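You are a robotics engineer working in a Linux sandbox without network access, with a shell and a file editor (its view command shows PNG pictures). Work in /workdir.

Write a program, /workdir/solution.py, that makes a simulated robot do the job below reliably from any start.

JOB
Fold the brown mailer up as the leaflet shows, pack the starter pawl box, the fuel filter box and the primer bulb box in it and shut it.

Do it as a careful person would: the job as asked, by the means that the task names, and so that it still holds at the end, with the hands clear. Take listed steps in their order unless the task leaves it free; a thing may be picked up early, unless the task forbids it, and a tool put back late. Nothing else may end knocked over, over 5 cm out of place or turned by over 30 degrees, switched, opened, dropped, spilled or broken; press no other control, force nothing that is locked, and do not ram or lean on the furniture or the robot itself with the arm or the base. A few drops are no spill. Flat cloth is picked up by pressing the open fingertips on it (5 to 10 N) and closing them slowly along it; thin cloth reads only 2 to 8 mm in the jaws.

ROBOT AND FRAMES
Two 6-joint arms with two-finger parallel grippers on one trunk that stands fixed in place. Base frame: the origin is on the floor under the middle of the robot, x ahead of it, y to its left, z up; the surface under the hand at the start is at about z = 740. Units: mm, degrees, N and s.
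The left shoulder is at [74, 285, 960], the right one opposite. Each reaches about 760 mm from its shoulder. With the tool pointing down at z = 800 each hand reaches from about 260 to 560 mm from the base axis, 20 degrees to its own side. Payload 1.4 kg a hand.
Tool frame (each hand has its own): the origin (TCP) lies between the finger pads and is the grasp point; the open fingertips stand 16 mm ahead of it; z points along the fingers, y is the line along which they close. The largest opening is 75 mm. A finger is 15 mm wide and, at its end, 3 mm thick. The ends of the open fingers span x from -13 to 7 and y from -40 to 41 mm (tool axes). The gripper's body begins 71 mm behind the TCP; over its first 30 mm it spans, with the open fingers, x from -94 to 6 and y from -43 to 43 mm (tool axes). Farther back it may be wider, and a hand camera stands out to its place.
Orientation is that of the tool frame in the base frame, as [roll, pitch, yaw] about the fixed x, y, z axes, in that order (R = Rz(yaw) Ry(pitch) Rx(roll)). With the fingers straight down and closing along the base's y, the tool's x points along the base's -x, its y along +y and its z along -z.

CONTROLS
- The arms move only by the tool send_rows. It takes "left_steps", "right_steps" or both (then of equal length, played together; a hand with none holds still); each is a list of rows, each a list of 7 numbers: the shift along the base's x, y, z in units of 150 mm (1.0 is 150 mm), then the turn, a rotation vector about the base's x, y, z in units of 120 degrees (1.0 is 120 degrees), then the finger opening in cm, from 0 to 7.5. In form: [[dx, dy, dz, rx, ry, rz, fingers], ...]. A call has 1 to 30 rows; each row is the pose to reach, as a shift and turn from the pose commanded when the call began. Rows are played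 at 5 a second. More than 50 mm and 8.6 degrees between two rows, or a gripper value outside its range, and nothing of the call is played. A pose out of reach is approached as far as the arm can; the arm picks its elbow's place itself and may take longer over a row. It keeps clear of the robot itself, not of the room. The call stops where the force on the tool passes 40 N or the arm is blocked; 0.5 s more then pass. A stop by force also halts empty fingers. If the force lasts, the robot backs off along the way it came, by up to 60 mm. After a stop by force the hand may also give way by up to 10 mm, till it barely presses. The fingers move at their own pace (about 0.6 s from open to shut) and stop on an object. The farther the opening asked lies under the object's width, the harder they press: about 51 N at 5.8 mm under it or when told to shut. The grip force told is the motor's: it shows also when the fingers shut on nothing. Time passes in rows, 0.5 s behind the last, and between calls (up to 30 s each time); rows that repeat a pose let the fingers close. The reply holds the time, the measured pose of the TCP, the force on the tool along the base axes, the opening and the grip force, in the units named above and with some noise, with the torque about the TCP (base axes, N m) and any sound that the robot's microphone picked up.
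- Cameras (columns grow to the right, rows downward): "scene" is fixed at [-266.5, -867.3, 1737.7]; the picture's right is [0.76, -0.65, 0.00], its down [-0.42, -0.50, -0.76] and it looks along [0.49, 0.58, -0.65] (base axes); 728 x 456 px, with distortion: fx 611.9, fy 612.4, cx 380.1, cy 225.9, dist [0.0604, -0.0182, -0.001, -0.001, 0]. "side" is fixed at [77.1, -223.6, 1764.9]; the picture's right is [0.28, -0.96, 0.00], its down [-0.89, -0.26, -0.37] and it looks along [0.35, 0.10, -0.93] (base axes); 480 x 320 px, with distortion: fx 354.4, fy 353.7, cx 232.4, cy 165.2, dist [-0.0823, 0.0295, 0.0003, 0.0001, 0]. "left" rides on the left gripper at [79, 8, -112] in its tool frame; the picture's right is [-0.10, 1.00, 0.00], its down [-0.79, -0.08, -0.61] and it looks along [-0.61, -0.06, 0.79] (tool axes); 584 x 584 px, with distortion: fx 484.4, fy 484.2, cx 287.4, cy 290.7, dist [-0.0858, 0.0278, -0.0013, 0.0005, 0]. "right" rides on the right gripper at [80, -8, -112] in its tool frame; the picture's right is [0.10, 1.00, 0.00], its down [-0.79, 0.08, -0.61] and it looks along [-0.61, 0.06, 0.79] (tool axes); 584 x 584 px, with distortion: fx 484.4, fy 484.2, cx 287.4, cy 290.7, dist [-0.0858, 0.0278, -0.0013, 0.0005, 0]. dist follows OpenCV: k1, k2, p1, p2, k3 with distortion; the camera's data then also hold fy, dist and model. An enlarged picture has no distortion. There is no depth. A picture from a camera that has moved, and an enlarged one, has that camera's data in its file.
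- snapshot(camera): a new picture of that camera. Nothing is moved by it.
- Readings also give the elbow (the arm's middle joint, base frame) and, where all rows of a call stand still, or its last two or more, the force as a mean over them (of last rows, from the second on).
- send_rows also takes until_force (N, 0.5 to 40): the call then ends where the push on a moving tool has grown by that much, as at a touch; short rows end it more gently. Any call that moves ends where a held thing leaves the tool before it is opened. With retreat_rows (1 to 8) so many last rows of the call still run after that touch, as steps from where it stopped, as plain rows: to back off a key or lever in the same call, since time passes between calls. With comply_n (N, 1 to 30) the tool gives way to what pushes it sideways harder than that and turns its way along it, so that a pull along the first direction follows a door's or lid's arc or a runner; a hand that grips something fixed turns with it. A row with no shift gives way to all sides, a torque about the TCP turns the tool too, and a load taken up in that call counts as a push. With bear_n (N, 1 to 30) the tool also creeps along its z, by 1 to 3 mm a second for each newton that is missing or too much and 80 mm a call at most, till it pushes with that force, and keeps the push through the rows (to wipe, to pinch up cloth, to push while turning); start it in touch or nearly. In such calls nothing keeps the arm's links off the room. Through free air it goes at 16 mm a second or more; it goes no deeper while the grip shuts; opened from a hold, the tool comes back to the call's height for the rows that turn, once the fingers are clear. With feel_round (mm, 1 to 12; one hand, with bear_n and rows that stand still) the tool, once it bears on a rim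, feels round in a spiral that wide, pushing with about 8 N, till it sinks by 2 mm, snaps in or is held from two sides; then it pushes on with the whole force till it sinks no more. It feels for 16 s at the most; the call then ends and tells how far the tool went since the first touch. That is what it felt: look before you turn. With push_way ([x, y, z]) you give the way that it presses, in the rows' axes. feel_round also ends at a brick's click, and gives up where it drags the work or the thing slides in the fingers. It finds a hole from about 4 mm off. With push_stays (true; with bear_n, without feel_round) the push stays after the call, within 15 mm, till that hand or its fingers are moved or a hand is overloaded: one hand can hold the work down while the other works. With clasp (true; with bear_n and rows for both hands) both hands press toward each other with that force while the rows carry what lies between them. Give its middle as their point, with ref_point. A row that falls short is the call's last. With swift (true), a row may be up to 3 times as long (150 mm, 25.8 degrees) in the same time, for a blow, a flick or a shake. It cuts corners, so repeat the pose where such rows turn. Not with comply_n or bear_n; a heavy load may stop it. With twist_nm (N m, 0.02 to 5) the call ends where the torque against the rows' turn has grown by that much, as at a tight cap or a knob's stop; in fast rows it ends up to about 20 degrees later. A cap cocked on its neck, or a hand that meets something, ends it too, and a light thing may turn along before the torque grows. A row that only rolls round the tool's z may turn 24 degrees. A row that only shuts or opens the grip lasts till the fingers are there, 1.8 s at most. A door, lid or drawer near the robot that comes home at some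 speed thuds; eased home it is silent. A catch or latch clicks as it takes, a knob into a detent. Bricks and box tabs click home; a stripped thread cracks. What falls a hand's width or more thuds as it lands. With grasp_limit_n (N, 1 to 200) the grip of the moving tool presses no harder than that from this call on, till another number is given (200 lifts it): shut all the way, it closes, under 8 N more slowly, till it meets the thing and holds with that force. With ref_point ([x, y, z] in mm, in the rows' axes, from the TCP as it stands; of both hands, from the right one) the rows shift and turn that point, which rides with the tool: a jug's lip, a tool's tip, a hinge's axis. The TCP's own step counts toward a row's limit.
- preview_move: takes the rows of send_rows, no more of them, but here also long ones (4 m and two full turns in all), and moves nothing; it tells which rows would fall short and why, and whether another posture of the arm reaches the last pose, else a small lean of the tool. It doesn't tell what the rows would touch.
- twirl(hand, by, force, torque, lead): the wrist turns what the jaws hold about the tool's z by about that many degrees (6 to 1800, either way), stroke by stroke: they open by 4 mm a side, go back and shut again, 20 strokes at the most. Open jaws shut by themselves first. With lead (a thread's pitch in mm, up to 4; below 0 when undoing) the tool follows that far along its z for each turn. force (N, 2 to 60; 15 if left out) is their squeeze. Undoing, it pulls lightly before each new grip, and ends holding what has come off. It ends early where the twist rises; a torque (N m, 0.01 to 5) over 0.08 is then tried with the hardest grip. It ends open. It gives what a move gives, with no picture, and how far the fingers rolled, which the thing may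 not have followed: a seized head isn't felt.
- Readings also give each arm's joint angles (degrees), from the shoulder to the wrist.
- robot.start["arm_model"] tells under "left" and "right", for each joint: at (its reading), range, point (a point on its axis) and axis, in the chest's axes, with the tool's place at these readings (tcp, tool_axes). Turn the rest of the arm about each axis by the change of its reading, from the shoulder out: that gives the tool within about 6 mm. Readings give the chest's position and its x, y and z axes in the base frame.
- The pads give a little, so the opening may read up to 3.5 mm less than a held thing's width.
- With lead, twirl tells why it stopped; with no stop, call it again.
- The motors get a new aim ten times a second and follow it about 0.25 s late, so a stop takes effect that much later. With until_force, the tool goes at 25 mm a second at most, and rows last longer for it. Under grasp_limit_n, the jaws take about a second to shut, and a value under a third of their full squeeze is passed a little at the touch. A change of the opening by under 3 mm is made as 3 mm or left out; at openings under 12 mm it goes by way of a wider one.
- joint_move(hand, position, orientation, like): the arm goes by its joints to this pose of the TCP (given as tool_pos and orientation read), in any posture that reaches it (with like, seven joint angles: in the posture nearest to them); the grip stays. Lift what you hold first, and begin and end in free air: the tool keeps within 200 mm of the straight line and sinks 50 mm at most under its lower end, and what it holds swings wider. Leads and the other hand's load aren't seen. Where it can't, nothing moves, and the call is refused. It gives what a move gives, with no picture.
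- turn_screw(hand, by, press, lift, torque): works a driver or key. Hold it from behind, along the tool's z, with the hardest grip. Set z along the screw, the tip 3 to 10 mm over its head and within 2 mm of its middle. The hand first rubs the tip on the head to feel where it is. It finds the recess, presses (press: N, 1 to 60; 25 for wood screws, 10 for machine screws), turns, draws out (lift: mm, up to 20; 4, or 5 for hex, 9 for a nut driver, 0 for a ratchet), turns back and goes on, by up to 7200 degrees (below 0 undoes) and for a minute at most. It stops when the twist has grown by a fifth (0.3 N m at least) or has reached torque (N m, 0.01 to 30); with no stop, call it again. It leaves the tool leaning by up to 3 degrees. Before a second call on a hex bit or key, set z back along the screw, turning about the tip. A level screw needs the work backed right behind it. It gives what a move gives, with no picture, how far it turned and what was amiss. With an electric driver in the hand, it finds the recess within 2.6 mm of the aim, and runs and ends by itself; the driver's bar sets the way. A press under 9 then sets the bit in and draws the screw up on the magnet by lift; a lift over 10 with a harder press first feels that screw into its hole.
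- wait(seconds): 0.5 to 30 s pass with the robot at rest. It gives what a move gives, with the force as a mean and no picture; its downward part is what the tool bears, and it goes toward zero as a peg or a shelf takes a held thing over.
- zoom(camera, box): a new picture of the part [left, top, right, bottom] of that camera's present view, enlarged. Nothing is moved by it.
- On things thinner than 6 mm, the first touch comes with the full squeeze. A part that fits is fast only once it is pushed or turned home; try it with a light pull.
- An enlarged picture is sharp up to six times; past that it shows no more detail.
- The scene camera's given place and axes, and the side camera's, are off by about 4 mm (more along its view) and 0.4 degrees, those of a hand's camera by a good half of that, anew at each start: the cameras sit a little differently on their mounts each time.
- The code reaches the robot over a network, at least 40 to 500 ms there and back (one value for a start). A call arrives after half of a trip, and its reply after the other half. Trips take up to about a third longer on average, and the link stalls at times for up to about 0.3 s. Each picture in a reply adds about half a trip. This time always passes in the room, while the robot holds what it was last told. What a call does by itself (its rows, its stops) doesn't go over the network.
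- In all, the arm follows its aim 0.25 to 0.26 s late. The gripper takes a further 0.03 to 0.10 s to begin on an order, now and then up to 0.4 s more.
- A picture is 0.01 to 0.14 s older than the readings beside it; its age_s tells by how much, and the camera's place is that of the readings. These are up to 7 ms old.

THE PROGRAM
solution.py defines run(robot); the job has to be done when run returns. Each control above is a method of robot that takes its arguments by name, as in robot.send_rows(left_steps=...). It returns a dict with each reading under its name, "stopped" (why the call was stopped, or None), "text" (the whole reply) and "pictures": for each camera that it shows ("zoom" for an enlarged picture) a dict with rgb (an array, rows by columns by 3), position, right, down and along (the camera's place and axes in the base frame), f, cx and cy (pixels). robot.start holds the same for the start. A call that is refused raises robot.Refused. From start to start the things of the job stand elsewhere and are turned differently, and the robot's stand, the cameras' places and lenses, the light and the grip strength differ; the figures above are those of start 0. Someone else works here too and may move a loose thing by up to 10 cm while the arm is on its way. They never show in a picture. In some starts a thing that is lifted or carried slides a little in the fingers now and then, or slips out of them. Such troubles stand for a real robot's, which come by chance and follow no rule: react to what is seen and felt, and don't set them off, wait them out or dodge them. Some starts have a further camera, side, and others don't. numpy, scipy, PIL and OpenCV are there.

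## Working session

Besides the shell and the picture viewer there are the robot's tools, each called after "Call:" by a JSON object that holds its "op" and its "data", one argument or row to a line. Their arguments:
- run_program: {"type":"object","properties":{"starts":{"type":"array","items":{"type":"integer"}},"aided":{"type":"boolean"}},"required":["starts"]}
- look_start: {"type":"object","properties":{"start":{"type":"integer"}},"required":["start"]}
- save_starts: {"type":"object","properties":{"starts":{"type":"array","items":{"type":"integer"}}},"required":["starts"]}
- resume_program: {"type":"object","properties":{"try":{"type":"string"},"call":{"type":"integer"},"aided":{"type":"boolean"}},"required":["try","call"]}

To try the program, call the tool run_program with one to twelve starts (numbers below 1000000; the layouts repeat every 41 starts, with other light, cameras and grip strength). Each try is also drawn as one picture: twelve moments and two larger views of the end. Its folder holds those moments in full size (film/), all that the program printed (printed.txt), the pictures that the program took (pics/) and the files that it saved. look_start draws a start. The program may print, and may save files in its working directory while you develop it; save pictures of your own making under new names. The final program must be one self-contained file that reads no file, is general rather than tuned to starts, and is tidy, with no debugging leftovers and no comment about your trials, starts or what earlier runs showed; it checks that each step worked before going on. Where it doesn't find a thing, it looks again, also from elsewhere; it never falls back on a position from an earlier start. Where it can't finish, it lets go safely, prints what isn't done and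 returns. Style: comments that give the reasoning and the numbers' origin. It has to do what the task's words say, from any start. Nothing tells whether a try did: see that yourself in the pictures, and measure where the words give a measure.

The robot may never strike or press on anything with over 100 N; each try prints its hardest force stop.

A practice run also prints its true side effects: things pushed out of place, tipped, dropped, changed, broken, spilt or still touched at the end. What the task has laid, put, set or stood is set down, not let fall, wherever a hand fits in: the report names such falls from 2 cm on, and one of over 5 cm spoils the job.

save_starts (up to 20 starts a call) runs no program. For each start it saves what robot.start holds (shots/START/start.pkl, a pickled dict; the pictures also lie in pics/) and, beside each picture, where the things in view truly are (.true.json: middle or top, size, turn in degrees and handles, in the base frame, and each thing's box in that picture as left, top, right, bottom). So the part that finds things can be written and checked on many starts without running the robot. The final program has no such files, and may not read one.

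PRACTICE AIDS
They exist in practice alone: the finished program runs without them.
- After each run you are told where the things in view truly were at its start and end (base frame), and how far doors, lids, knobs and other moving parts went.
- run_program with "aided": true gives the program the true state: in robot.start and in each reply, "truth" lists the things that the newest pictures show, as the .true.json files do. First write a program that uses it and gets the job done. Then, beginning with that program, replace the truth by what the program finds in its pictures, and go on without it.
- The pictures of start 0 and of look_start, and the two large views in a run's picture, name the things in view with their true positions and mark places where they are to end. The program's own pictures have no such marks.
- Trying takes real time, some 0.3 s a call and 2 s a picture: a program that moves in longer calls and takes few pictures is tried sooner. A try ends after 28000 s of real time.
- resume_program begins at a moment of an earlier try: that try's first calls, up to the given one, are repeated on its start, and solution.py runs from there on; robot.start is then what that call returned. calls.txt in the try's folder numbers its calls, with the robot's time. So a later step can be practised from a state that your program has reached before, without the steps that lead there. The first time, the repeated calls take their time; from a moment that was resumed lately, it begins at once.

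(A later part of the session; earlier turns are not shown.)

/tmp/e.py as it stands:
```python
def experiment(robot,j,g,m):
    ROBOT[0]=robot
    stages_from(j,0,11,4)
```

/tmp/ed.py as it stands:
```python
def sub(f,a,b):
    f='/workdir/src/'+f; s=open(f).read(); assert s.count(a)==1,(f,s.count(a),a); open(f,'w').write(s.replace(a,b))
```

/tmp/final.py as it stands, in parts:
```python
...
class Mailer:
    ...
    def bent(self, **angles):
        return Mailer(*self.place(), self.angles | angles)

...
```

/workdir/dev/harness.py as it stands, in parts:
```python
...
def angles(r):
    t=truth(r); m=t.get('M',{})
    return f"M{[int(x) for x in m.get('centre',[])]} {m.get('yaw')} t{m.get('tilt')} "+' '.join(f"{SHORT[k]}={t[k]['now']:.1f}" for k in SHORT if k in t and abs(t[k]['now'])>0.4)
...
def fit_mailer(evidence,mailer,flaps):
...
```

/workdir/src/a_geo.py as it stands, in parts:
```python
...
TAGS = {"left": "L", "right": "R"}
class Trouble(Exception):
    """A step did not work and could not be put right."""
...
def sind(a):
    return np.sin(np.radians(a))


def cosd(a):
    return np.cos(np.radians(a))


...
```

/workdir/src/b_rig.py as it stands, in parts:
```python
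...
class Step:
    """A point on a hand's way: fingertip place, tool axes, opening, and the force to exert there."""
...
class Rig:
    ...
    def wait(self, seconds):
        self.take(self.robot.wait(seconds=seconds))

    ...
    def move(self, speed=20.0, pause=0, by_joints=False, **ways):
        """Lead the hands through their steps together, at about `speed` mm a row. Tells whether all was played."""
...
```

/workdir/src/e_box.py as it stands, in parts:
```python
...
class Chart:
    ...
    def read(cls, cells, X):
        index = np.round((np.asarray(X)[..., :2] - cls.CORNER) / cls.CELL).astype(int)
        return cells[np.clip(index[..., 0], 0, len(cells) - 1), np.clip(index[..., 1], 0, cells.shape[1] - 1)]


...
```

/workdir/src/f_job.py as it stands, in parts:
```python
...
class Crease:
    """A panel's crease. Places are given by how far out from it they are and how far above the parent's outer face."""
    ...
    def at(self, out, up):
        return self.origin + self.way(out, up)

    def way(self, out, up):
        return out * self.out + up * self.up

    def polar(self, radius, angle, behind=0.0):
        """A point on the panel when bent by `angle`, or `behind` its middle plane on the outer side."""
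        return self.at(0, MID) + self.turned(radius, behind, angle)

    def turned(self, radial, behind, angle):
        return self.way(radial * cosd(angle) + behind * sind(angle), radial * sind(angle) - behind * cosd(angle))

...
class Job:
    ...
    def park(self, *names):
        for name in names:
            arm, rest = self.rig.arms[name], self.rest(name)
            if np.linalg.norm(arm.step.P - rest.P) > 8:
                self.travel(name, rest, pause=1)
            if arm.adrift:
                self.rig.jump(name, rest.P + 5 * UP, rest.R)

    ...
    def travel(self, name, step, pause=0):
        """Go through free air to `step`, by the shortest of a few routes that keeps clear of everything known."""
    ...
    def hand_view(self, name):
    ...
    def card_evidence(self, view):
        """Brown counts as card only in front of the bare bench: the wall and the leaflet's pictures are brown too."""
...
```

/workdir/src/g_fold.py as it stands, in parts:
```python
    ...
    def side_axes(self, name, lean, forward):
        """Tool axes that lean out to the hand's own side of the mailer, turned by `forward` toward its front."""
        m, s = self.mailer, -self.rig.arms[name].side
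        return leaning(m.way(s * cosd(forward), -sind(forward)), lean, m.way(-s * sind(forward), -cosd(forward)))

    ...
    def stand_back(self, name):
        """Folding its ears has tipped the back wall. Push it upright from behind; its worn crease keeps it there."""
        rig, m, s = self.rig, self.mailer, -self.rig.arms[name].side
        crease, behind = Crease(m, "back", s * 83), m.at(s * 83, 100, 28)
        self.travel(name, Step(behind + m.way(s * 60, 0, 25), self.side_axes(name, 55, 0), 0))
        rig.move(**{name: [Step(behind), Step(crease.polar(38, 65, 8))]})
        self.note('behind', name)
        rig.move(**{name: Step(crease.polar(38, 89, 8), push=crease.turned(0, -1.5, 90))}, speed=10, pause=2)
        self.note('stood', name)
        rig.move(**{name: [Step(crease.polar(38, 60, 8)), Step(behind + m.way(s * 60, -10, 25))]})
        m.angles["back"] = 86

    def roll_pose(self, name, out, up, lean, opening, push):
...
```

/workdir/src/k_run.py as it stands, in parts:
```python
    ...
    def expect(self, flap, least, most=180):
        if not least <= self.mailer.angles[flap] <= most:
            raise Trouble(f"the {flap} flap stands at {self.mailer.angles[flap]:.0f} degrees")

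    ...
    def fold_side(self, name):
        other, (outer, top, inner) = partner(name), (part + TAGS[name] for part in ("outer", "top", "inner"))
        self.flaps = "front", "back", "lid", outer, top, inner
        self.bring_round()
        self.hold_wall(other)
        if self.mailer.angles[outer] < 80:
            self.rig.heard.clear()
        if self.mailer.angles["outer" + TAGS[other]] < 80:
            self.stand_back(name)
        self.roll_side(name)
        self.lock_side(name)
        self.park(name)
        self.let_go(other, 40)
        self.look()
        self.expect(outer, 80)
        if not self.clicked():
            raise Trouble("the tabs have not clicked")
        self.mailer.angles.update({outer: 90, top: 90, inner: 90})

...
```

```bash
cd /workdir && cp -r src bak/src_1915 && cat > /tmp/p.py <<'E'
exec(open('/tmp/ed.py').read())
sub('g_fold.py','''        """Folding its ears has tipped the back wall. Push it upright from behind; its worn crease keeps it there."""
        rig, m, s = self.rig, self.mailer, -self.rig.arms[name].side
        crease, behind = Crease(m, "back", s * 83), m.at(s * 83, 100, 28)
        self.travel(name, Step(behind + m.way(s * 60, 0, 25), self.side_axes(name, 55, 0), 0))
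        rig.move(**{name: [Step(behind), Step(crease.polar(38, 65, 8))]})
        self.note('behind', name)
        rig.move(**{name: Step(crease.polar(38, 89, 8), push=crease.turned(0, -1.5, 90))}, speed=10, pause=2)
        self.note('stood', name)
        rig.move(**{name: [Step(crease.polar(38, 60, 8)), Step(behind + m.way(s * 60, -10, 25))]})
        m.angles["back"] = 86
''','''        """Push the back wall upright from behind; its worn crease keeps it there.

        Folding the ears has tipped it, and tipped ears stand too high for a side wall to roll over them. On the way in,
        the gripper's body, 104 mm up, has to pass behind the wing of the leaning lid.
        """
        rig, m, s = self.rig, self.mailer, -self.rig.arms[name].side
        crease = Crease(m, "back", s * 83)
        for force in (1.5, 2.5, 3.5):
            tipped = np.clip(m.angles["back"], 58, 76)
            behind = m.at(s * 83, 75 + 104 * cosd(tipped) / sind(tipped), 28)
            self.travel(name, Step(behind + m.way(s * 60, 0, 25), self.side_axes(name, 55, 0), 0))
            rig.move(**{name: [Step(behind), Step(crease.polar(38, 65, 8))]})
            self.note('behind', name)
            rig.move(**{name: Step(crease.polar(38, 89, 8), push=crease.turned(0, -force, 90))}, speed=10, pause=2)
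            self.note('stood', name)
            rig.wait(4)
            rig.move(**{name: [Step(crease.polar(38, 60, 8)), Step(m.at(s * 143, 95, 53))]})
            self.park(name)
            m.angles["back"] = fit_mailer([self.card_evidence(self.hand_view(name))], m.bent(back=85), ("back", "lid")).angles["back"]
            self.note(f'back seen {m.angles["back"]:.1f}', name)
            if m.angles["back"] > 80:
                return
        raise Trouble("the back wall does not stay upright")
''')
E
python3 /tmp/p.py && cat dev/mk.sh && sed -n 120,160p src/e_box.py | head -20 && dev/mk.sh 095_start28 s3 && grep -n "CHECKPOINT" runs/095_start28/log.txt; cat dev/harness.py 2>/dev/null | head -120; ls dev
```

```text
#!/bin/bash
# mk.sh [run-prefix tag]
cd /workdir; cat src/*.py dev/harness.py /tmp/e.py > solution.py
if [ -n "$1" ]; then d=$(ls -d runs/$1* | head -1); echo "STATE='''$(cat $d/state_$2.txt)'''" >> solution.py; grep "CHECKPOINT $2 " $d/log.txt; tail -1 $d/calls.txt; fi
python3 -m py_compile solution.py
        score = (cv2.filter2D(votes, -1, outline[around].astype(np.float32), borderType=cv2.BORDER_CONSTANT) / outline.sum()
                 - cv2.filter2D(votes, -1, rim[around].astype(np.float32), borderType=cv2.BORDER_CONSTANT) / rim.sum())
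        cell = np.unravel_index(score.argmax(), score.shape)
        best = max(best, (score[cell], Mailer(*Chart.POINTS[cell][:2], yaw)), key=lambda b: b[0])
    return best[1] if best[0] > .9 else None


# Flaps that move together, and the angles at which they may be found at rest.
POSTURES = {("front",): [0, 20, 40, 60, 80],
            ("back", "lid"): [(0, 0), (0, 8), (20, 5), (45, 0), (65, 0), (85, 0), (88, 25), (88, 50), (90, 70), (90, 90)],
            ("tuck",): [0, 30, 60, 90],
            **{(flap + tag,): [-12, 0, 30, 60, 88] for flap in ("frontear", "backear", "wing") for tag in "RL"},
            **{("outer" + tag, "top" + tag, "inner" + tag):
               [0, (20, 0, 0), (0, 25, 10), (45, 0, 0), (55, 25, 10), (50, 52, 57), (65, 70, 65), 90] for tag in "RL"}}


def fit_mailer(evidence, mailer, flaps):
    """The mailer's place and the named flaps' angles as the pictures show them, searched from what was expected."""
    area = sum(e.inside.sum() for e in evidence)

CHECKPOINT s3 clock 584.2 calls 329
533 972.8 s snapshot
21:CHECKPOINT s0 clock 95.7 calls 53
135:CHECKPOINT s1 clock 430.2 calls 229
178:CHECKPOINT s2 clock 528.6 calls 294
209:CHECKPOINT s3 clock 584.2 calls 329


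# ======== development harness
import pickle, base64, zlib, time
np.set_printoptions(precision=1, suppress=True, linewidth=200)
def print(*a):
    with open('log.txt','a') as f: f.write(' '.join(str(x) for x in a)+'\n')
def truth(r): return {t['name'].replace('brown mailer ','').replace('brown mailer','M'):t for t in r.get('truth',[])}
SHORT={'front wall':'F','back wall':'B','lid':'L','tuck flap':'T','right outer wall':'RO','right wall top':'RT','right inner wall':'RI','left outer wall':'LO','left wall top':'LT','left inner wall':'LI','right front ear':'RFe','right back ear':'RBe','left front ear':'LFe','left back ear':'LBe','right lid wing':'Rw','left lid wing':'Lw'}
def angles(r):
    t=truth(r); m=t.get('M',{})
    return f"M{[int(x) for x in m.get('centre',[])]} {m.get('yaw')} t{m.get('tilt')} "+' '.join(f"{SHORT[k]}={t[k]['now']:.1f}" for k in SHORT if k in t and abs(t[k]['now'])>0.4)
class Rec:
    def __init__(s,robot): s._r=robot; s.start=robot.start; s.Refused=robot.Refused; s.log=[('start',{},robot.start)]
    def __getattr__(s,n):
        if n.startswith('__'): raise AttributeError(n)
        def f(**k):
            r=getattr(s._r,n)(**k); s.log.append((n,k,r)); return r
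        return f
    def save(s): pickle.dump(s.log,open('rec.pkl','wb'))
def true_mailer(r,old=None):
    t=truth(r); m=t['M']; M=Mailer(*m['centre'][:2],m['yaw'],old and old.angles)
    for k,n in NAMES.items():
        if k in t: M.angles[n]=t[k]['now']
    return M
NAMES={'front wall':'front','back wall':'back','lid':'lid','tuck flap':'tuck','right outer wall':'outerR','right wall top':'topR','right inner wall':'innerR','left outer wall':'outerL','left wall top':'topL','left inner wall':'innerL','right front ear':'frontearR','right back ear':'backearR','left front ear':'frontearL','left back ear':'backearL','right lid wing':'wingR','left lid wing':'wingL'}
def dump(job,tag):
    r=job.rig.robot; job.rig.robot=None; rep=job.rig.reply; job.rig.reply=None; job.views=[]
    def flat(o):
        if isinstance(o,(Rig,Arm,ArmModel,Step,Mailer,Sample,Job,Stance,Box,Bench)): return {'__c':type(o).__name__,**{k:flat(v) for k,v in o.__dict__.items()}}
        if isinstance(o,dict): return {k:flat(v) for k,v in o.items()}
        if isinstance(o,(list,tuple)): return type(o)(flat(v) for v in o)
        return o
    open(f'state_{tag}.txt','w').write(base64.b85encode(zlib.compress(pickle.dumps(flat(job)))).decode())
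    job.rig.robot=r; job.rig.reply=rep; print('CHECKPOINT',tag,'clock',rep['clock'],'calls',len(r.log)-1)
def restore(robot,text):
    def un(o):
        if isinstance(o,dict) and '__c' in o:
            x=object.__new__(globals()[o['__c']]); x.__dict__.update({k:un(v) for k,v in o.items() if k!='__c'}); return x
        if isinstance(o,dict): return {k:un(v) for k,v in o.items()}
        if isinstance(o,(list,tuple)): return type(o)(un(v) for v in o)
        return o
    job=un(pickle.loads(zlib.decompress(base64.b85decode(text)))); fresh=Job(robot)
    for k,v in fresh.__dict__.items(): job.__dict__.setdefault(k,v)
    for k,v in fresh.rig.__dict__.items(): job.rig.__dict__.setdefault(k,v)
    for a in job.rig.arms.values(): a.step.push=np.r_[a.step.push,0,0,0][:6]
    job.rig.robot=robot; job.rig.reply=robot.start; return job
def say(job,tag,*hands):
    g=job.rig; m=job.mailer
    print(tag,*[f"{h[0]} {m.local(g.arms[h].pose()[0])} miss {g.miss(h)@m.axes} F{g.arms[h].push()@m.axes} o{g.arms[h].gap:.0f}" for h in hands],angles(g.reply),*[l for l in g.reply['text'].split('\n') if l.startswith('heard')])
def peek(job,X,half=70,cam='scene'):
    v=View(PICS[cam]); c=v.project(X); H,W=v.rgb.shape[:2]; hw=half*W/H; c=np.clip(c,[hw,half],[W-hw,H-half])
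    return job.rig.robot.zoom(camera=cam,box=[int(c[0]-hw),int(c[1]-half),int(c[0]+hw),int(c[1]+half)])
Job.note=lambda j,tag,*h: say(j,tag,*h)
FING=np.array([(0,2,-5,5),(-6,4,-22,10),(-8,9,-45,14),(-32,10,-52,13),(-10,13,-70,16),(-45,13,-70,16),(-80,13,-76,14)],float)
BODY=np.array([(-10,30,-92,17),(-10,-30,-92,17),(-78,30,-92,17),(-78,-30,-92,17),(-44,25,-95,21),(-44,-25,-95,21),(-82,0,-112,16),(-44,0,-125,30),(-44,0,-160,30),(20,2,-138,6),(50,5,-138,6),(86,8,-137,16)],float)
def balls(side,q,op):
    P,R,pts,ax=chain(side,q)
    b=np.vstack([(FING+[0,op/2,0,0])*[1,s,1,1] for s in(1,-1)]+[BODY*[1,side,1,1]])
    return np.vstack([P+b[:,:3]@R.T,pts[4],pts[4]+68*ax[4],pts[3],(pts[3]+pts[4])/2]),np.r_[b[:,3],36,33,42,36]
def armgap(ql,ol,qr,orr,fingers=True):
    c1,r1=balls(1,ql,ol); c2,r2=balls(-1,qr,orr); D=np.linalg.norm(c1[:,None]-c2,axis=2)-r1[:,None]-r2
    if not fingers: D[:14,:14]=999; D[[0,1,7,8]]=999; D[:,[0,1,7,8]]=999
    return D.min()
def posed(name,P,R,op,push=(0,0,0),finger=0):
    a=Arm(name); a.model=ArmModel(a.side,np.zeros(23)); q=inverse(a.side,np.asarray(P,float)-finger*op/2*R[:,1],R)
    return None if q is None else (q,q+a.load(q,np.asarray(push,float))*(1/STIFFNESS+ArmModel(1).flex),op)
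def report(l,r):
    if l is None or r is None: return 'unreachable'
    return f"margin {margin(l[0]):.0f}/{margin(l[1]):.0f} {margin(r[0]):.0f}/{margin(r[1]):.0f} body {body_clearance(1,l[1]):.0f} {body_clearance(-1,r[1]):.0f} gap real {armgap(l[0],l[2],r[0],r[2]):.0f} cmd {armgap(l[1],l[2],r[1],r[2],False):.0f}"
PICS={}
def run(robot):
    robot=Rec(robot)
    try:
        if 'STATE' in globals():
            j=restore(robot,STATE); PICS['scene']=robot.snapshot(camera='scene')['pictures']['scene']
        else: j=Job(robot); PICS['scene']=robot.start['pictures']['scene']
        Rig.note=lambda g,tag,*h: say(j,tag,*h)
        experiment(robot,j,j.rig,j.mailer)
    except Exception:
        import traceback; print(traceback.format_exc()[-900:]); print(robot.log[-1][2]['text'][:400])
    for n,k,r in robot.log:
        r.pop('pictures',None) if n!='start' else None
    pickle.dump(OBS,open('obs.pkl','wb'))
    robot.save()
def look(j,tag='',cam='side'):
    j.rig.robot.snapshot(camera=cam); j.rig.take(j.rig.robot.wait(seconds=.5)); j.mailer=true_mailer(j.rig.reply,j.mailer); say(j,tag)
def adopt(j):
    for n,a in j.rig.arms.items(): a.read(j.rig.reply)
Job.log=lambda j,*a: print(*[np.round(x,1) if isinstance(x,(float,list,np.ndarray)) else x for x in a])

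OBS=[]
_fit_mailer=fit_mailer
def fit_mailer(evidence,mailer,flaps):
    t0=time.process_time(); log=ROBOT[0].log; T={}
    for n,k,r in log[-len(evidence):]: T.update(truth(r))
    tr={n:T[k]['now'] for k,n in NAMES.items() if k in T}; tp=[*T['M']['centre'][:2],T['M']['yaw']] if 'M' in T else None
    OBS.append(dict(call=len(log)-1,prior=(mailer.place(),dict(mailer.angles)),flaps=flaps,truth=(tp,tr),ev=[(e.view.C,e.view.R,e.view.K,e.view.dist,zlib.compress((e.known+e.inside).astype(np.uint8).tobytes())) for e in evidence]))
    m=_fit_mailer(evidence,mailer,flaps)
    d=lambda a,b: np.r_[a[0]-b[0],a[1]-b[1],wrap(a[2]-b[2])]
    print('OBS',len(log)-1,f't{log[-1][2].get("clock",0):.0f}',np.r_[m.x,m.y,wrap(m.yaw)],'moved',d(m.place(),mailer.place()),'err',d(m.place(),tp) if tp else None,f'fit {mismatch(evidence,m)/max(1,sum(e.inside.sum() for e in evidence)):.3f} cpu {time.process_time()-t0:.1f}',*[f'{f} {m.angles[f]:.0f}/{tr.get(f,np.nan):.0f}' for f in PANELS if f in flaps or abs(m.angles[f]-tr.get(f,m.angles[f]))>12])
    return m
ROBOT=[None]
def stages_from(j,first=0,last=99,tries=3):
    ROBOT[0]=j.rig.robot
    for k,(what,stage) in enumerate(j.stages()):
        if first<=k<=last:
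            print('STAGE',k,what,'clock',j.rig.reply['clock'])
            if not j.attempt(what,stage,tries): print('FAILED',k,what); return False
            dump(j,f's{k}')
    print('DONE',j.rig.reply['clock']); return True
def _attempt(self, what, stage, tries=4):
    for k in range(tries):
        try:
            if k: self.recover()
            stage(); return True
        except Trouble as trouble: print(f"While {what}: {trouble}.")
        except Exception:
            import traceback; print(f"While {what}: BUG",traceback.format_exc()[-900:])
    return False
apex.py
bodyfit.py
cal.pkl
cal1.py
cal2.py
cal3.py
cal4.py
clear.py
common.py
dry.py
e_roll.py
e_scoop.py
evalfit.py
extreme.py
final.py
geo.py
harness.py
kin.py
kp.py
kp2.py
l2.sh
lag.py
lay.py
lg.sh
lib0.py
load.py
mk.sh
mont.py
moves.py
nud.py
obs.py
plot.py
rect.png
scan.py
show.sh
vis.py
xrange.py
```

```bash
cd /workdir && cat > /tmp/p.py <<'E'
exec(open('/tmp/ed.py').read())
sub('g_fold.py','''        for force in (1.5, 2.5, 3.5):
            tipped = np.clip(m.angles["back"], 58, 76)
''','''        for force in (1.5, 2.5, 3.5):
            if m.angles["back"] > 81:
                return
            tipped = np.clip(m.angles["back"], 58, 76)
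''')
sub('g_fold.py','''            if m.angles["back"] > 80:
                return
        raise Trouble("the back wall does not stay upright")
''','''        self.expect("back", 79)
''')
sub('k_run.py','''        if self.mailer.angles["outer" + TAGS[other]] < 80:
            self.stand_back(name)
''','''        self.stand_back(name)
''')
E
python3 /tmp/p.py && echo 'def experiment(robot,j,g,m): ROBOT[0]=robot; stages_from(j,4,5,4)' > /tmp/e.py && dev/mk.sh 095_start28 s3
```

```text
CHECKPOINT s3 clock 584.2 calls 329
533 972.8 s snapshot
```

Call:
{"op": "resume_program", "data": {
  "try": "095_start28",
  "call": 329,
  "aided": true
}}

```text
start 28: the program ran to its end; ended at 731 s after 82 calls; force stops 0; side effects: none; picture: runs/096_start28/film.png
truly, at the start (base frame, mm): brown mailer middle [441.0, -163.0, 741.0], turned -83.0 degrees; starter pawl box middle [514.0, 80.0, 751.0], turned 106.0 degrees; brown mailer inside top [445.0, -163.0, 743.0], turned -83.0 degrees; fuel filter box middle [642.0, 49.0, 752.0], turned 28.0 degrees; primer bulb box middle [411.0, -485.0, 750.0], turned 43.0 degrees; brown mailer right front ear middle [370.0, -293.0, 741.0], turned to -0.0 degrees (shut 90.0, open 0.0); brown mailer front wall middle [354.0, -174.0, 741.0], turned to 0.0 degrees (shut 90.0, open 0.0); brown mailer right outer wall middle [458.0, -292.0, 741.0], turned to -0.0 degrees (shut 90.0, open 0.0); brown mailer right wall top middle [462.0, -327.0, 741.0], turned to 0.0 degrees (shut 90.0, open 0.0); brown mailer right inner wall middle [466.0, -361.0, 741.0], turned to 0.0 degrees (shut 90.0, open 0.0); brown mailer left front ear middle [340.0, -55.0, 741.0], turned to -0.0 degrees (shut 90.0, open 0.0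); brown mailer right back ear middle [542.0, -271.0, 741.0], turned to 0.0 degrees (shut 90.0, open 0.0); brown mailer back wall middle [528.0, -152.0, 741.0], turned to -0.0 degrees (shut 90.0, open 0.0); brown mailer left outer wall middle [424.0, -34.0, 741.0], turned to -0.0 degrees (shut 90.0, open 0.0); brown mailer left wall top middle [420.0, 0.0, 741.0], turned to 0.0 degrees (shut 90.0, open 0.0); brown mailer left back ear middle [512.0, -33.0, 741.0], turned to 0.0 degrees (shut 90.0, open 0.0)
truly, at the end (base frame, mm): brown mailer middle [384.0, 1.0, 741.0], turned -89.0 degrees; starter pawl box middle [555.0, 356.0, 751.0], turned 146.0 degrees; brown mailer inside top [388.0, 1.0, 743.0], turned -89.0 degrees; fuel filter box middle [652.0, 242.0, 752.0], turned 14.0 degrees; primer bulb box middle [411.0, -485.0, 750.0], turned 43.0 degrees; brown mailer left lid wing middle [440.0, 112.0, 860.0], turned to 0.0 degrees (shut 90.0, open 0.0); brown mailer right lid wing middle [442.0, -108.0, 860.0], turned to 1.4 degrees (shut 90.0, open 0.0); brown mailer tuck flap middle [443.0, 2.0, 942.0], turned to -1.2 degrees (shut 90.0, open 0.0); brown mailer right wall top middle [385.0, -94.0, 804.0], turned to 92.1 degrees (shut 90.0, open 0.0); brown mailer left wall top middle [382.0, 97.0, 804.0], turned to 92.0 degrees (shut 90.0, open 0.0); brown mailer right outer wall middle [385.0, -97.0, 773.0], turned to 89.6 degrees (shut 90.0, open 0.0); brown mailer left outer wall middle [382.0, 100.0, 773.0], turned to 89.6 degrees (shut 90.0, open 0.0); brown mailer right front ear middle [354.0, -94.0, 771.0], turned to 89.5 degrees (shut 90.0, open 0.0); brown mailer left front ear middle [351.0, 96.0, 771.0], turned to 89.5 degrees (shut 90.0, open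 0.0); brown mailer right inner wall middle [385.0, -90.0, 773.0], turned to 87.2 degrees (shut 90.0, open 0.0); brown mailer lid middle [442.0, 2.0, 859.0], turned to -0.2 degrees (shut 90.0, open 0.0)
truly, parts that move: brown mailer right front ear turns from 90 (shut) to 0 (open) degrees: -0 at the start, -7 to 160.7 on the way, 89.5 at the end; brown mailer front wall turns from 90 (shut) to 0 (open) degrees: 0 at the start, 0 to 139.8 on the way, 90.8 at the end; brown mailer right outer wall turns from 90 (shut) to 0 (open) degrees: -0 at the start, -0 to 90.4 on the way, 89.6 at the end; brown mailer right wall top turns from 90 (shut) to 0 (open) degrees: 0 at the start, 0 to 98 on the way, 92.1 at the end; brown mailer right inner wall turns from 90 (shut) to 0 (open) degrees: 0 at the start, 0 to 105.4 on the way, 87.2 at the end; brown mailer left front ear turns from 90 (shut) to 0 (open) degrees: -0 at the start, -7 to 166.8 on the way, 89.5 at the end; brown mailer right back ear turns from 90 (shut) to 0 (open) degrees: 0 at the start, -27.3 to 150.1 on the way, 89.5 at the end; brown mailer back wall turns from 90 (shut) to 0 (open) degrees: -0 at the start, -0 to 147.4 on the way, 89.4 at the end
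```

```bash
cd /workdir && grep -E "^(STAGE|behind|stood|back seen|roll 180|roll 205|pressed|While|OBS|DONE|travel)" runs/096_start28/log.txt | cut -c1-200 | head -40; git status 2>/dev/null | head -1; grep -n "def stand_back" -A26 src/g_fold.py
```

```text
STAGE 4 folding the right side wall clock 584.5
travel left 0.0 1 [192.1  27.6]
OBS 3 t0 [394.9  -0.6 -88.8] moved [-0.4 -0.1 -0.1] err [ 7.9 -4.6  0.2] fit 0.008 cpu 0.1
travel right -4.7 2 [187.2   8.1]
behind r [84.7 82.5 32.9] miss [1.7 2.7 0.4] F[-1.   0.1 -0.6] o0 M[384, 4, 742] -89.0 t0 F=90.7 B=78.4 RFe=81.5 RBe=85.5 LFe=84.7 LBe=87.8 Rw=0.7
stood r [84.4 60.3 34.5] miss [ 1.4 -4.9 -4.9] F[-1.  -0.3 -0.6] o0 M[384, 4, 742] -89.0 t0 F=90.7 B=91.2 RFe=81.5 RBe=85.5 LFe=84.7 LBe=87.8 Rw=1.2
travel right 0.0 1 [-10.1 187.1]
OBS 13 t0 [392.8   0.1 -89.3] moved [-2.9  0.6 -0.6] err [ 8.8 -3.9 -0.3] fit 0.009 cpu 0.3 back 89/88 lid -1/-0
back seen 88.6 r [207.5 -37.7 278.5] miss [-1.4 -0.9 -0.6] F[ 0.1 -0.3 -0. ] o75 M[384, 4, 742] -89.0 t0 F=90.8 B=87.9 RFe=81.5 RBe=85.5 LFe=84.7 LBe=87.8
travel right 0.0 1 [158.2  12.7]
roll 180 r [ 75.2 -28.   49.3] miss [-1.1 -4.  -2.7] F[-2.   0.5 -4. ] o58 M[385, 5, 742] -88.0 t0 F=90.3 RO=90.4 RT=83.1 RI=11.6 LO=0.7 RFe=90.0 RBe=90.0 LFe=84.7 LBe=87.8 Rw=1.5
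roll 205 r [ 73.5 -26.1  43.2] miss [-4.3 -2.1  0.1] F[ 0.6 -0.2 -1.8] o49 M[385, 5, 742] -88.0 t0 F=90.3 RO=90.4 RT=95.2 RI=18.1 LO=0.7 RFe=90.0 RBe=89.9 LFe=84.7 LBe=87.8 Rw=1.5
pressed r [89.7 -8.3 69.1] miss [-1.2  1.8  3.1] F[ -0.1   0.7 -18.9] o0 M[386, 4, 741] -88.0 t0 F=90.0 RO=89.6 RT=93.2 RI=87.3 LO=0.7 RFe=89.5 RBe=89.5 LFe=84.7 LBe=87.7 Rw=1.4
travel right 0.0 2 [  7.  157.2]
travel left 0.0 1 [ 37. 156.]
OBS 45 t0 [393.9   1.1 -88.7] moved [-0.3  2.3  0.1] err [ 7.9 -2.9 -0.7] fit 0.004 cpu 0.5 front 90/nan back 89/nan lid -1/-0 outerR 89/90 topR 90/92 innerR 90/87
STAGE 5 folding the left side wall clock 666.6
travel right 0.0 1 [160.1  21.4]
OBS 47 t0 [393.9   0.4 -88.5] moved [-0.1 -0.7  0.2] err [ 7.9 -3.6 -0.5] fit 0.003 cpu 0.1
travel left 0.0 1 [154.8  12.7]
roll 180 l [-74.2 -26.3  52.7] miss [ 2.1 -2.3  0.6] F[ 0.6 -0.1 -1.7] o58 M[384, 1, 741] -89.0 t0 F=90.9 RO=89.6 RT=92.1 RI=87.2 LO=90.4 LT=82.2 LI=11.7 RFe=89.5 RBe=89.5 LFe=90.0 LBe=90.0
roll 205 l [-75.2 -26.   42.2] miss [ 2.6 -2.  -0.9] F[-0.2 -0.3 -0.8] o49 M[384, 1, 741] -89.0 t0 F=90.9 RO=89.6 RT=92.1 RI=87.2 LO=90.4 LT=99.2 LI=17.1 RFe=89.5 RBe=89.5 LFe=90.0 LBe=90.0
pressed l [-90.   -7.4  71.2] miss [1.6 3.2 5.2] F[  0.2   1.2 -20.5] o1 M[384, 1, 741] -89.0 t0 F=90.7 RO=89.6 RT=92.1 RI=87.2 LO=90.4 LT=91.2 LI=89.2 RFe=89.5 LFe=90.0 LBe=90.0
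travel left 0.0 2 [  9.9 156.4]
travel right 0.0 1 [ 30.6 157.6]
OBS 82 t0 [391.7  -2.4 -89.5] moved [-0.9 -1.  -0.8] err [ 7.7 -3.4 -0.5] fit 0.009 cpu 0.5 front 91/nan back 89/nan lid 0/-0 outerL 90/90 topL 90/92 innerL 90/nan
DONE 730.7
244:    def stand_back(self, name):
245-        """Push the back wall upright from behind; its worn crease keeps it there.
246-
247-        Folding the ears has tipped it, and tipped ears stand too high for a side wall to roll over them. On the way in,
248-        the gripper's body, 104 mm up, has to pass behind the wing of the leaning lid.
249-        """
250-        rig, m, s = self.rig, self.mailer, -self.rig.arms[name].side
251-        crease = Crease(m, "back", s * 83)
252-        for force in (1.5, 2.5, 3.5):
253-            if m.angles["back"] > 81:
254-                return
255-            tipped = np.clip(m.angles["back"], 58, 76)
256-            behind = m.at(s * 83, 75 + 104 * cosd(tipped) / sind(tipped), 28)
257-            self.travel(name, Step(behind + m.way(s * 60, 0, 25), self.side_axes(name, 55, 0), 0))
258-            rig.move(**{name: [Step(behind), Step(crease.polar(38, 65, 8))]})
259-            self.note('behind', name)
260-            rig.move(**{name: Step(crease.polar(38, 89, 8), push=crease.turned(0, -force, 90))}, speed=10, pause=2)
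261-            self.note('stood', name)
262-            rig.wait(4)
263-            rig.move(**{name: [Step(crease.polar(38, 60, 8)), Step(m.at(s * 143, 95, 53))]})
264-            self.park(name)
265-            m.angles["back"] = fit_mailer([self.card_evidence(self.hand_view(name))], m.bent(back=85), ("back", "lid")).angles["back"]
266-            self.note(f'back seen {m.angles["back"]:.1f}', name)
267-        self.expect("back", 79)
268-
269-    def roll_pose(self, name, out, up, lean, opening, push):
270-        """The step that has the finger nearer to the mailer at a place by the side crease, 24 mm before its middle."""
```

```bash
cd /workdir && echo 'def experiment(robot,j,g,m): ROBOT[0]=robot; stages_from(j,0,11,4)' > /tmp/e.py && dev/mk.sh && tail -2 solution.py && cat dev/scan.py | head -40
```

```text
Job.attempt=_attempt
def experiment(robot,j,g,m): ROBOT[0]=robot; stages_from(j,0,11,4)
# scan.py run-prefix... : things that moved while no fingertip was near, largest OBS surprises
import pickle,sys,glob,re,numpy as np
for pre in sys.argv[1:]:
  for d in sorted(glob.glob(f'/workdir/runs/{pre}*')):
    try: L=pickle.load(open(d+'/rec.pkl','rb'))
    except Exception: continue
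    out=[]
    for l in open(d+'/log.txt'):
        m=re.match(r'OBS (\d+).*moved \[(.*?)\]',l)
        if m:
            v=np.array(m[2].split(),float)
            if np.hypot(*v[:2])>22 or abs(v[2])>7: out.append(f'OBS{m[1]}:{v.round().astype(int).tolist()}')
        m=re.match(r'box (\w+ \w+).*seen \[(.*?)\] (\S+)',l)
        if m:
            v=np.array(m[2].split(),float)
            if np.hypot(*v[:2])>14 or abs(float(m[3]))>12: out.append(f'{m[1]}:{v[:2].round().astype(int).tolist()}')
        if l.startswith(('slipped','While')): out.append(l[:60].strip())
    print(d.split('/')[-1],*out[:7])
```

Call:
{"op": "run_program", "data": {
  "starts": [62,64,65,66,68,70,95,96,97,98],
  "aided": true
}}

```text
start 62: the program ran to its end; ended at 959 s after 544 calls; force stops 0; side effects: none; picture: runs/097_start62/film.png
truly, at the start (base frame, mm): brown mailer middle [489.0, -70.0, 741.0], turned -110.0 degrees; starter pawl box middle [400.0, 218.0, 751.0], turned -2.0 degrees; brown mailer inside top [493.0, -71.0, 743.0], turned -110.0 degrees; fuel filter box middle [452.0, 331.0, 752.0], turned -104.0 degrees; primer bulb box middle [494.0, -440.0, 750.0], turned 42.0 degrees; brown mailer right front ear middle [368.0, -154.0, 741.0], turned to -0.0 degrees (shut 90.0, open 0.0); brown mailer front wall middle [407.0, -41.0, 741.0], turned to 0.0 degrees (shut 90.0, open 0.0); brown mailer right outer wall middle [446.0, -193.0, 741.0], turned to -0.0 degrees (shut 90.0, open 0.0); brown mailer right wall top middle [434.0, -225.0, 741.0], turned to 0.0 degrees (shut 90.0, open 0.0); brown mailer right inner wall middle [423.0, -258.0, 741.0], turned to 0.0 degrees (shut 90.0, open 0.0); brown mailer left front ear middle [448.0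, 72.0, 741.0], turned to -0.0 degrees (shut 90.0, open 0.0); brown mailer right back ear middle [531.0, -212.0, 741.0], turned to 0.0 degrees (shut 90.0, open 0.0); brown mailer back wall middle [573.0, -100.0, 741.0], turned to -0.0 degrees (shut 90.0, open 0.0); brown mailer left outer wall middle [533.0, 52.0, 741.0], turned to -0.0 degrees (shut 90.0, open 0.0); brown mailer left wall top middle [545.0, 85.0, 741.0], turned to 0.0 degrees (shut 90.0, open 0.0); brown mailer left inner wall middle [556.0, 117.0, 741.0], turned to 0.0 degrees (shut 90.0, open 0.0)
truly, at the end (base frame, mm): brown mailer middle [393.0, 7.0, 741.0], turned -87.0 degrees; brown mailer inside top [397.0, 7.0, 743.0], turned -87.0 degrees; fuel filter box middle [396.0, 18.0, 755.0], turned -176.0 degrees; primer bulb box middle [400.0, -45.0, 753.0], turned 5.0 degrees; brown mailer left wall top middle [388.0, 102.0, 804.0], turned to 93.3 degrees (shut 90.0, open 0.0); brown mailer right wall top middle [399.0, -88.0, 805.0], turned to 87.5 degrees (shut 90.0, open 0.0); brown mailer left lid wing middle [389.0, 94.0, 779.0], turned to 89.0 degrees (shut 90.0, open 0.0); brown mailer left outer wall middle [387.0, 105.0, 773.0], turned to 89.6 degrees (shut 90.0, open 0.0); brown mailer left front ear middle [356.0, 100.0, 772.0], turned to 89.5 degrees (shut 90.0, open 0.0); brown mailer right front ear middle [367.0, -90.0, 772.0], turned to 89.5 degrees (shut 90.0, open 0.0); brown mailer right lid wing middle [399.0, -80.0, 779.0], turned to 89.1 degrees (shut 90.0, open 0.0); brown mailer left inner wall middle [388.0, 98.0, 773.0], turned to 86.0 degrees (shut 90.0, open 0.0); brown mailer right outer wall middle [399.0, -91.0, 773.0], turned to 89.6 degrees (shut 90.0, open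 0.0); brown mailer right inner wall middle [398.0, -84.0, 774.0], turned to 91.8 degrees (shut 90.0, open 0.0); brown mailer left back ear middle [418.0, 104.0, 771.0], turned to 89.5 degrees (shut 90.0, open 0.0); brown mailer right back ear middle [429.0, -86.0, 771.0], turned to 89.5 degrees (shut 90.0, open 0.0)
truly, parts that move: brown mailer right front ear turns from 90 (shut) to 0 (open) degrees: -0 at the start, -29.7 to 171.5 on the way, 89.5 at the end; brown mailer front wall turns from 90 (shut) to 0 (open) degrees: 0 at the start, 0 to 148.9 on the way, 89.3 at the end; brown mailer right outer wall turns from 90 (shut) to 0 (open) degrees: -0 at the start, -0 to 90.4 on the way, 89.6 at the end; brown mailer right wall top turns from 90 (shut) to 0 (open) degrees: 0 at the start, 0 to 95.6 on the way, 87.5 at the end; brown mailer right inner wall turns from 90 (shut) to 0 (open) degrees: 0 at the start, 0 to 110.7 on the way, 91.8 at the end; brown mailer left front ear turns from 90 (shut) to 0 (open) degrees: -0 at the start, -29.7 to 166.3 on the way, 89.5 at the end; brown mailer right back ear turns from 90 (shut) to 0 (open) degrees: 0 at the start, -24.8 to 149.4 on the way, 89.5 at the end; brown mailer back wall turns from 90 (shut) to 0 (open) degrees: -0 at the start, -0 to 146.7 on the way, 91 at the end

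start 64: the program ran to its end; ended at 1136 s after 545 calls; force stops 0; side effects: none; picture: runs/097_start64/film.png
truly, at the start (base frame, mm): brown mailer middle [265.0, -30.0, 741.0], turned -107.0 degrees; starter pawl box middle [499.0, 111.0, 751.0], turned -22.0 degrees; brown mailer inside top [269.0, -31.0, 743.0], turned -107.0 degrees; fuel filter box middle [424.0, 215.0, 752.0], turned 99.0 degrees; primer bulb box middle [368.0, -361.0, 750.0], turned 7.0 degrees; brown mailer right back ear middle [313.0, -170.0, 741.0], turned to 0.0 degrees (shut 90.0, open 0.0); brown mailer right lid wing middle [400.0, -186.0, 741.0], turned to 0.0 degrees (shut 90.0, open 0.0); brown mailer right outer wall middle [227.0, -154.0, 741.0], turned to -0.0 degrees (shut 90.0, open 0.0); brown mailer right wall top middle [217.0, -188.0, 741.0], turned to 0.0 degrees (shut 90.0, open 0.0); brown mailer right inner wall middle [207.0, -220.0, 741.0], turned to 0.0 degrees (shut 90.0, open 0.0); brown mailer back wall middle [349.0, -56.0, 741.0], turned to -0.0 degrees (shut 90.0, open 0.0); brown mailer lid middle [432.0, -81.0, 741.0], turned to -0.0 degrees (shut 90.0, open 0.0); brown mailer tuck flap middle [511.0, -105.0, 741.0], turned to -0.0 degrees (shut 90.0, open 0.0); brown mailer right front ear middle [147.0, -119.0, 741.0], turned to -0.0 degrees (shut 90.0, open 0.0); brown mailer front wall middle [181.0, -4.0, 741.0], turned to 0.0 degrees (shut 90.0, open 0.0); brown mailer left lid wing middle [464.0, 25.0, 741.0], turned to 0.0 degrees (shut 90.0, open 0.0)
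truly, at the end (base frame, mm): brown mailer middle [380.0, -6.0, 741.0], turned -92.0 degrees; starter pawl box middle [392.0, 53.0, 754.0], turned -2.0 degrees; brown mailer inside top [384.0, -6.0, 743.0], turned -92.0 degrees; fuel filter box middle [389.0, 5.0, 755.0], turned 178.0 degrees; primer bulb box middle [388.0, -57.0, 753.0], turned -2.0 degrees; brown mailer left wall top middle [383.0, 89.0, 805.0], turned to 85.6 degrees (shut 90.0, open 0.0); brown mailer right wall top middle [377.0, -101.0, 804.0], turned to 92.8 degrees (shut 90.0, open 0.0); brown mailer left lid wing middle [384.0, 81.0, 779.0], turned to 89.1 degrees (shut 90.0, open 0.0); brown mailer left outer wall middle [384.0, 93.0, 773.0], turned to 89.6 degrees (shut 90.0, open 0.0); brown mailer right lid wing middle [378.0, -93.0, 779.0], turned to 89.0 degrees (shut 90.0, open 0.0); brown mailer left inner wall middle [383.0, 85.0, 774.0], turned to 93.7 degrees (shut 90.0, open 0.0); brown mailer left front ear middle [352.0, 90.0, 772.0], turned to 89.5 degrees (shut 90.0, open 0.0); brown mailer right outer wall middle [377.0, -104.0, 773.0], turned to 89.6 degrees (shut 90.0, open 0.0); brown mailer right inner wall middle [377.0, -97.0, 773.0], turned to 86.5 degrees (shut 90.0, open 0.0); brown mailer left back ear middle [414.0, 88.0, 771.0], turned to 89.5 degrees (shut 90.0, open 0.0); brown mailer right back ear middle [408.0, -102.0, 771.0], turned to 89.5 degrees (shut 90.0, open 0.0)
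truly, parts that move: brown mailer right back ear turns from 90 (shut) to 0 (open) degrees: 0 at the start, -25.6 to 151 on the way, 89.5 at the end; brown mailer right lid wing turns from 90 (shut) to 0 (open) degrees: 0 at the start, -0.4 to 168.4 on the way, 89 at the end; brown mailer right outer wall turns from 90 (shut) to 0 (open) degrees: -0 at the start, -0 to 90.4 on the way, 89.6 at the end; brown mailer right wall top turns from 90 (shut) to 0 (open) degrees: 0 at the start, 0 to 97.6 on the way, 92.8 at the end; brown mailer right inner wall turns from 90 (shut) to 0 (open) degrees: 0 at the start, 0 to 110.2 on the way, 86.5 at the end; brown mailer back wall turns from 90 (shut) to 0 (open) degrees: -0 at the start, -0 to 146.9 on the way, 91 at the end; brown mailer lid turns from 90 (shut) to 0 (open) degrees: -0 at the start, -14.3 to 91.5 on the way, 91.5 at the end; brown mailer tuck flap turns from 90 (shut) to 0 (open) degrees: -0 at the start, -1.4 to 127.6 on the way, 88.1 at the end

start 65: the program ran to its end; ended at 999 s after 573 calls; force stops 0; side effects: none; picture: runs/097_start65/film.png
truly, at the start (base frame, mm): brown mailer middle [385.0, -77.0, 741.0], turned -105.0 degrees; starter pawl box middle [572.0, 168.0, 751.0], turned -40.0 degrees; brown mailer inside top [389.0, -78.0, 743.0], turned -105.0 degrees; fuel filter box middle [298.0, 141.0, 752.0], turned 68.0 degrees; primer bulb box middle [392.0, -412.0, 750.0], turned 107.0 degrees; brown mailer right outer wall middle [352.0, -203.0, 741.0], turned to -0.0 degrees (shut 90.0, open 0.0); brown mailer right wall top middle [343.0, -237.0, 741.0], turned to 0.0 degrees (shut 90.0, open 0.0); brown mailer right front ear middle [271.0, -171.0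, 741.0], turned to -0.0 degrees (shut 90.0, open 0.0); brown mailer right inner wall middle [334.0, -270.0, 741.0], turned to 0.0 degrees (shut 90.0, open 0.0); brown mailer right back ear middle [438.0, -215.0, 741.0], turned to 0.0 degrees (shut 90.0, open 0.0); brown mailer front wall middle [300.0, -55.0, 741.0], turned to 0.0 degrees (shut 90.0, open 0.0); brown mailer back wall middle [470.0, -100.0, 741.0], turned to -0.0 degrees (shut 90.0, open 0.0); brown mailer right lid wing middle [526.0, -228.0, 741.0], turned to 0.0 degrees (shut 90.0, open 0.0); brown mailer left front ear middle [331.0, 61.0, 741.0], turned to -0.0 degrees (shut 90.0, open 0.0); brown mailer lid middle [553.0, -121.0, 741.0], turned to -0.0 degrees (shut 90.0, open 0.0); brown mailer left outer wall middle [417.0, 48.0, 741.0], turned to -0.0 degrees (shut 90.0, open 0.0)
truly, at the end (base frame, mm): brown mailer middle [381.0, 3.0, 741.0], turned -89.0 degrees; starter pawl box middle [392.0, 61.0, 754.0], turned 0.0 degrees; brown mailer inside top [385.0, 3.0, 743.0], turned -89.0 degrees; fuel filter box middle [389.0, 14.0, 755.0], turned -180.0 degrees; primer bulb box middle [390.0, -50.0, 753.0], turned -180.0 degrees; brown mailer left wall top middle [380.0, 98.0, 804.0], turned to 92.8 degrees (shut 90.0, open 0.0); brown mailer right wall top middle [382.0, -93.0, 804.0], turned to 93.2 degrees (shut 90.0, open 0.0); brown mailer left lid wing middle [381.0, 90.0, 779.0], turned to 89.0 degrees (shut 90.0, open 0.0); brown mailer left outer wall middle [380.0, 101.0, 773.0], turned to 89.6 degrees (shut 90.0, open 0.0); brown mailer left front ear middle [348.0, 97.0, 772.0], turned to 89.5 degrees (shut 90.0, open 0.0); brown mailer right lid wing middle [383.0, -85.0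, 779.0], turned to 89.0 degrees (shut 90.0, open 0.0); brown mailer right outer wall middle [382.0, -96.0, 773.0], turned to 89.6 degrees (shut 90.0, open 0.0); brown mailer left inner wall middle [380.0, 94.0, 773.0], turned to 86.6 degrees (shut 90.0, open 0.0); brown mailer right front ear middle [350.0, -93.0, 772.0], turned to 89.5 degrees (shut 90.0, open 0.0); brown mailer right inner wall middle [382.0, -89.0, 773.0], turned to 86.1 degrees (shut 90.0, open 0.0); brown mailer left back ear middle [411.0, 98.0, 771.0], turned to 89.5 degrees (shut 90.0, open 0.0)
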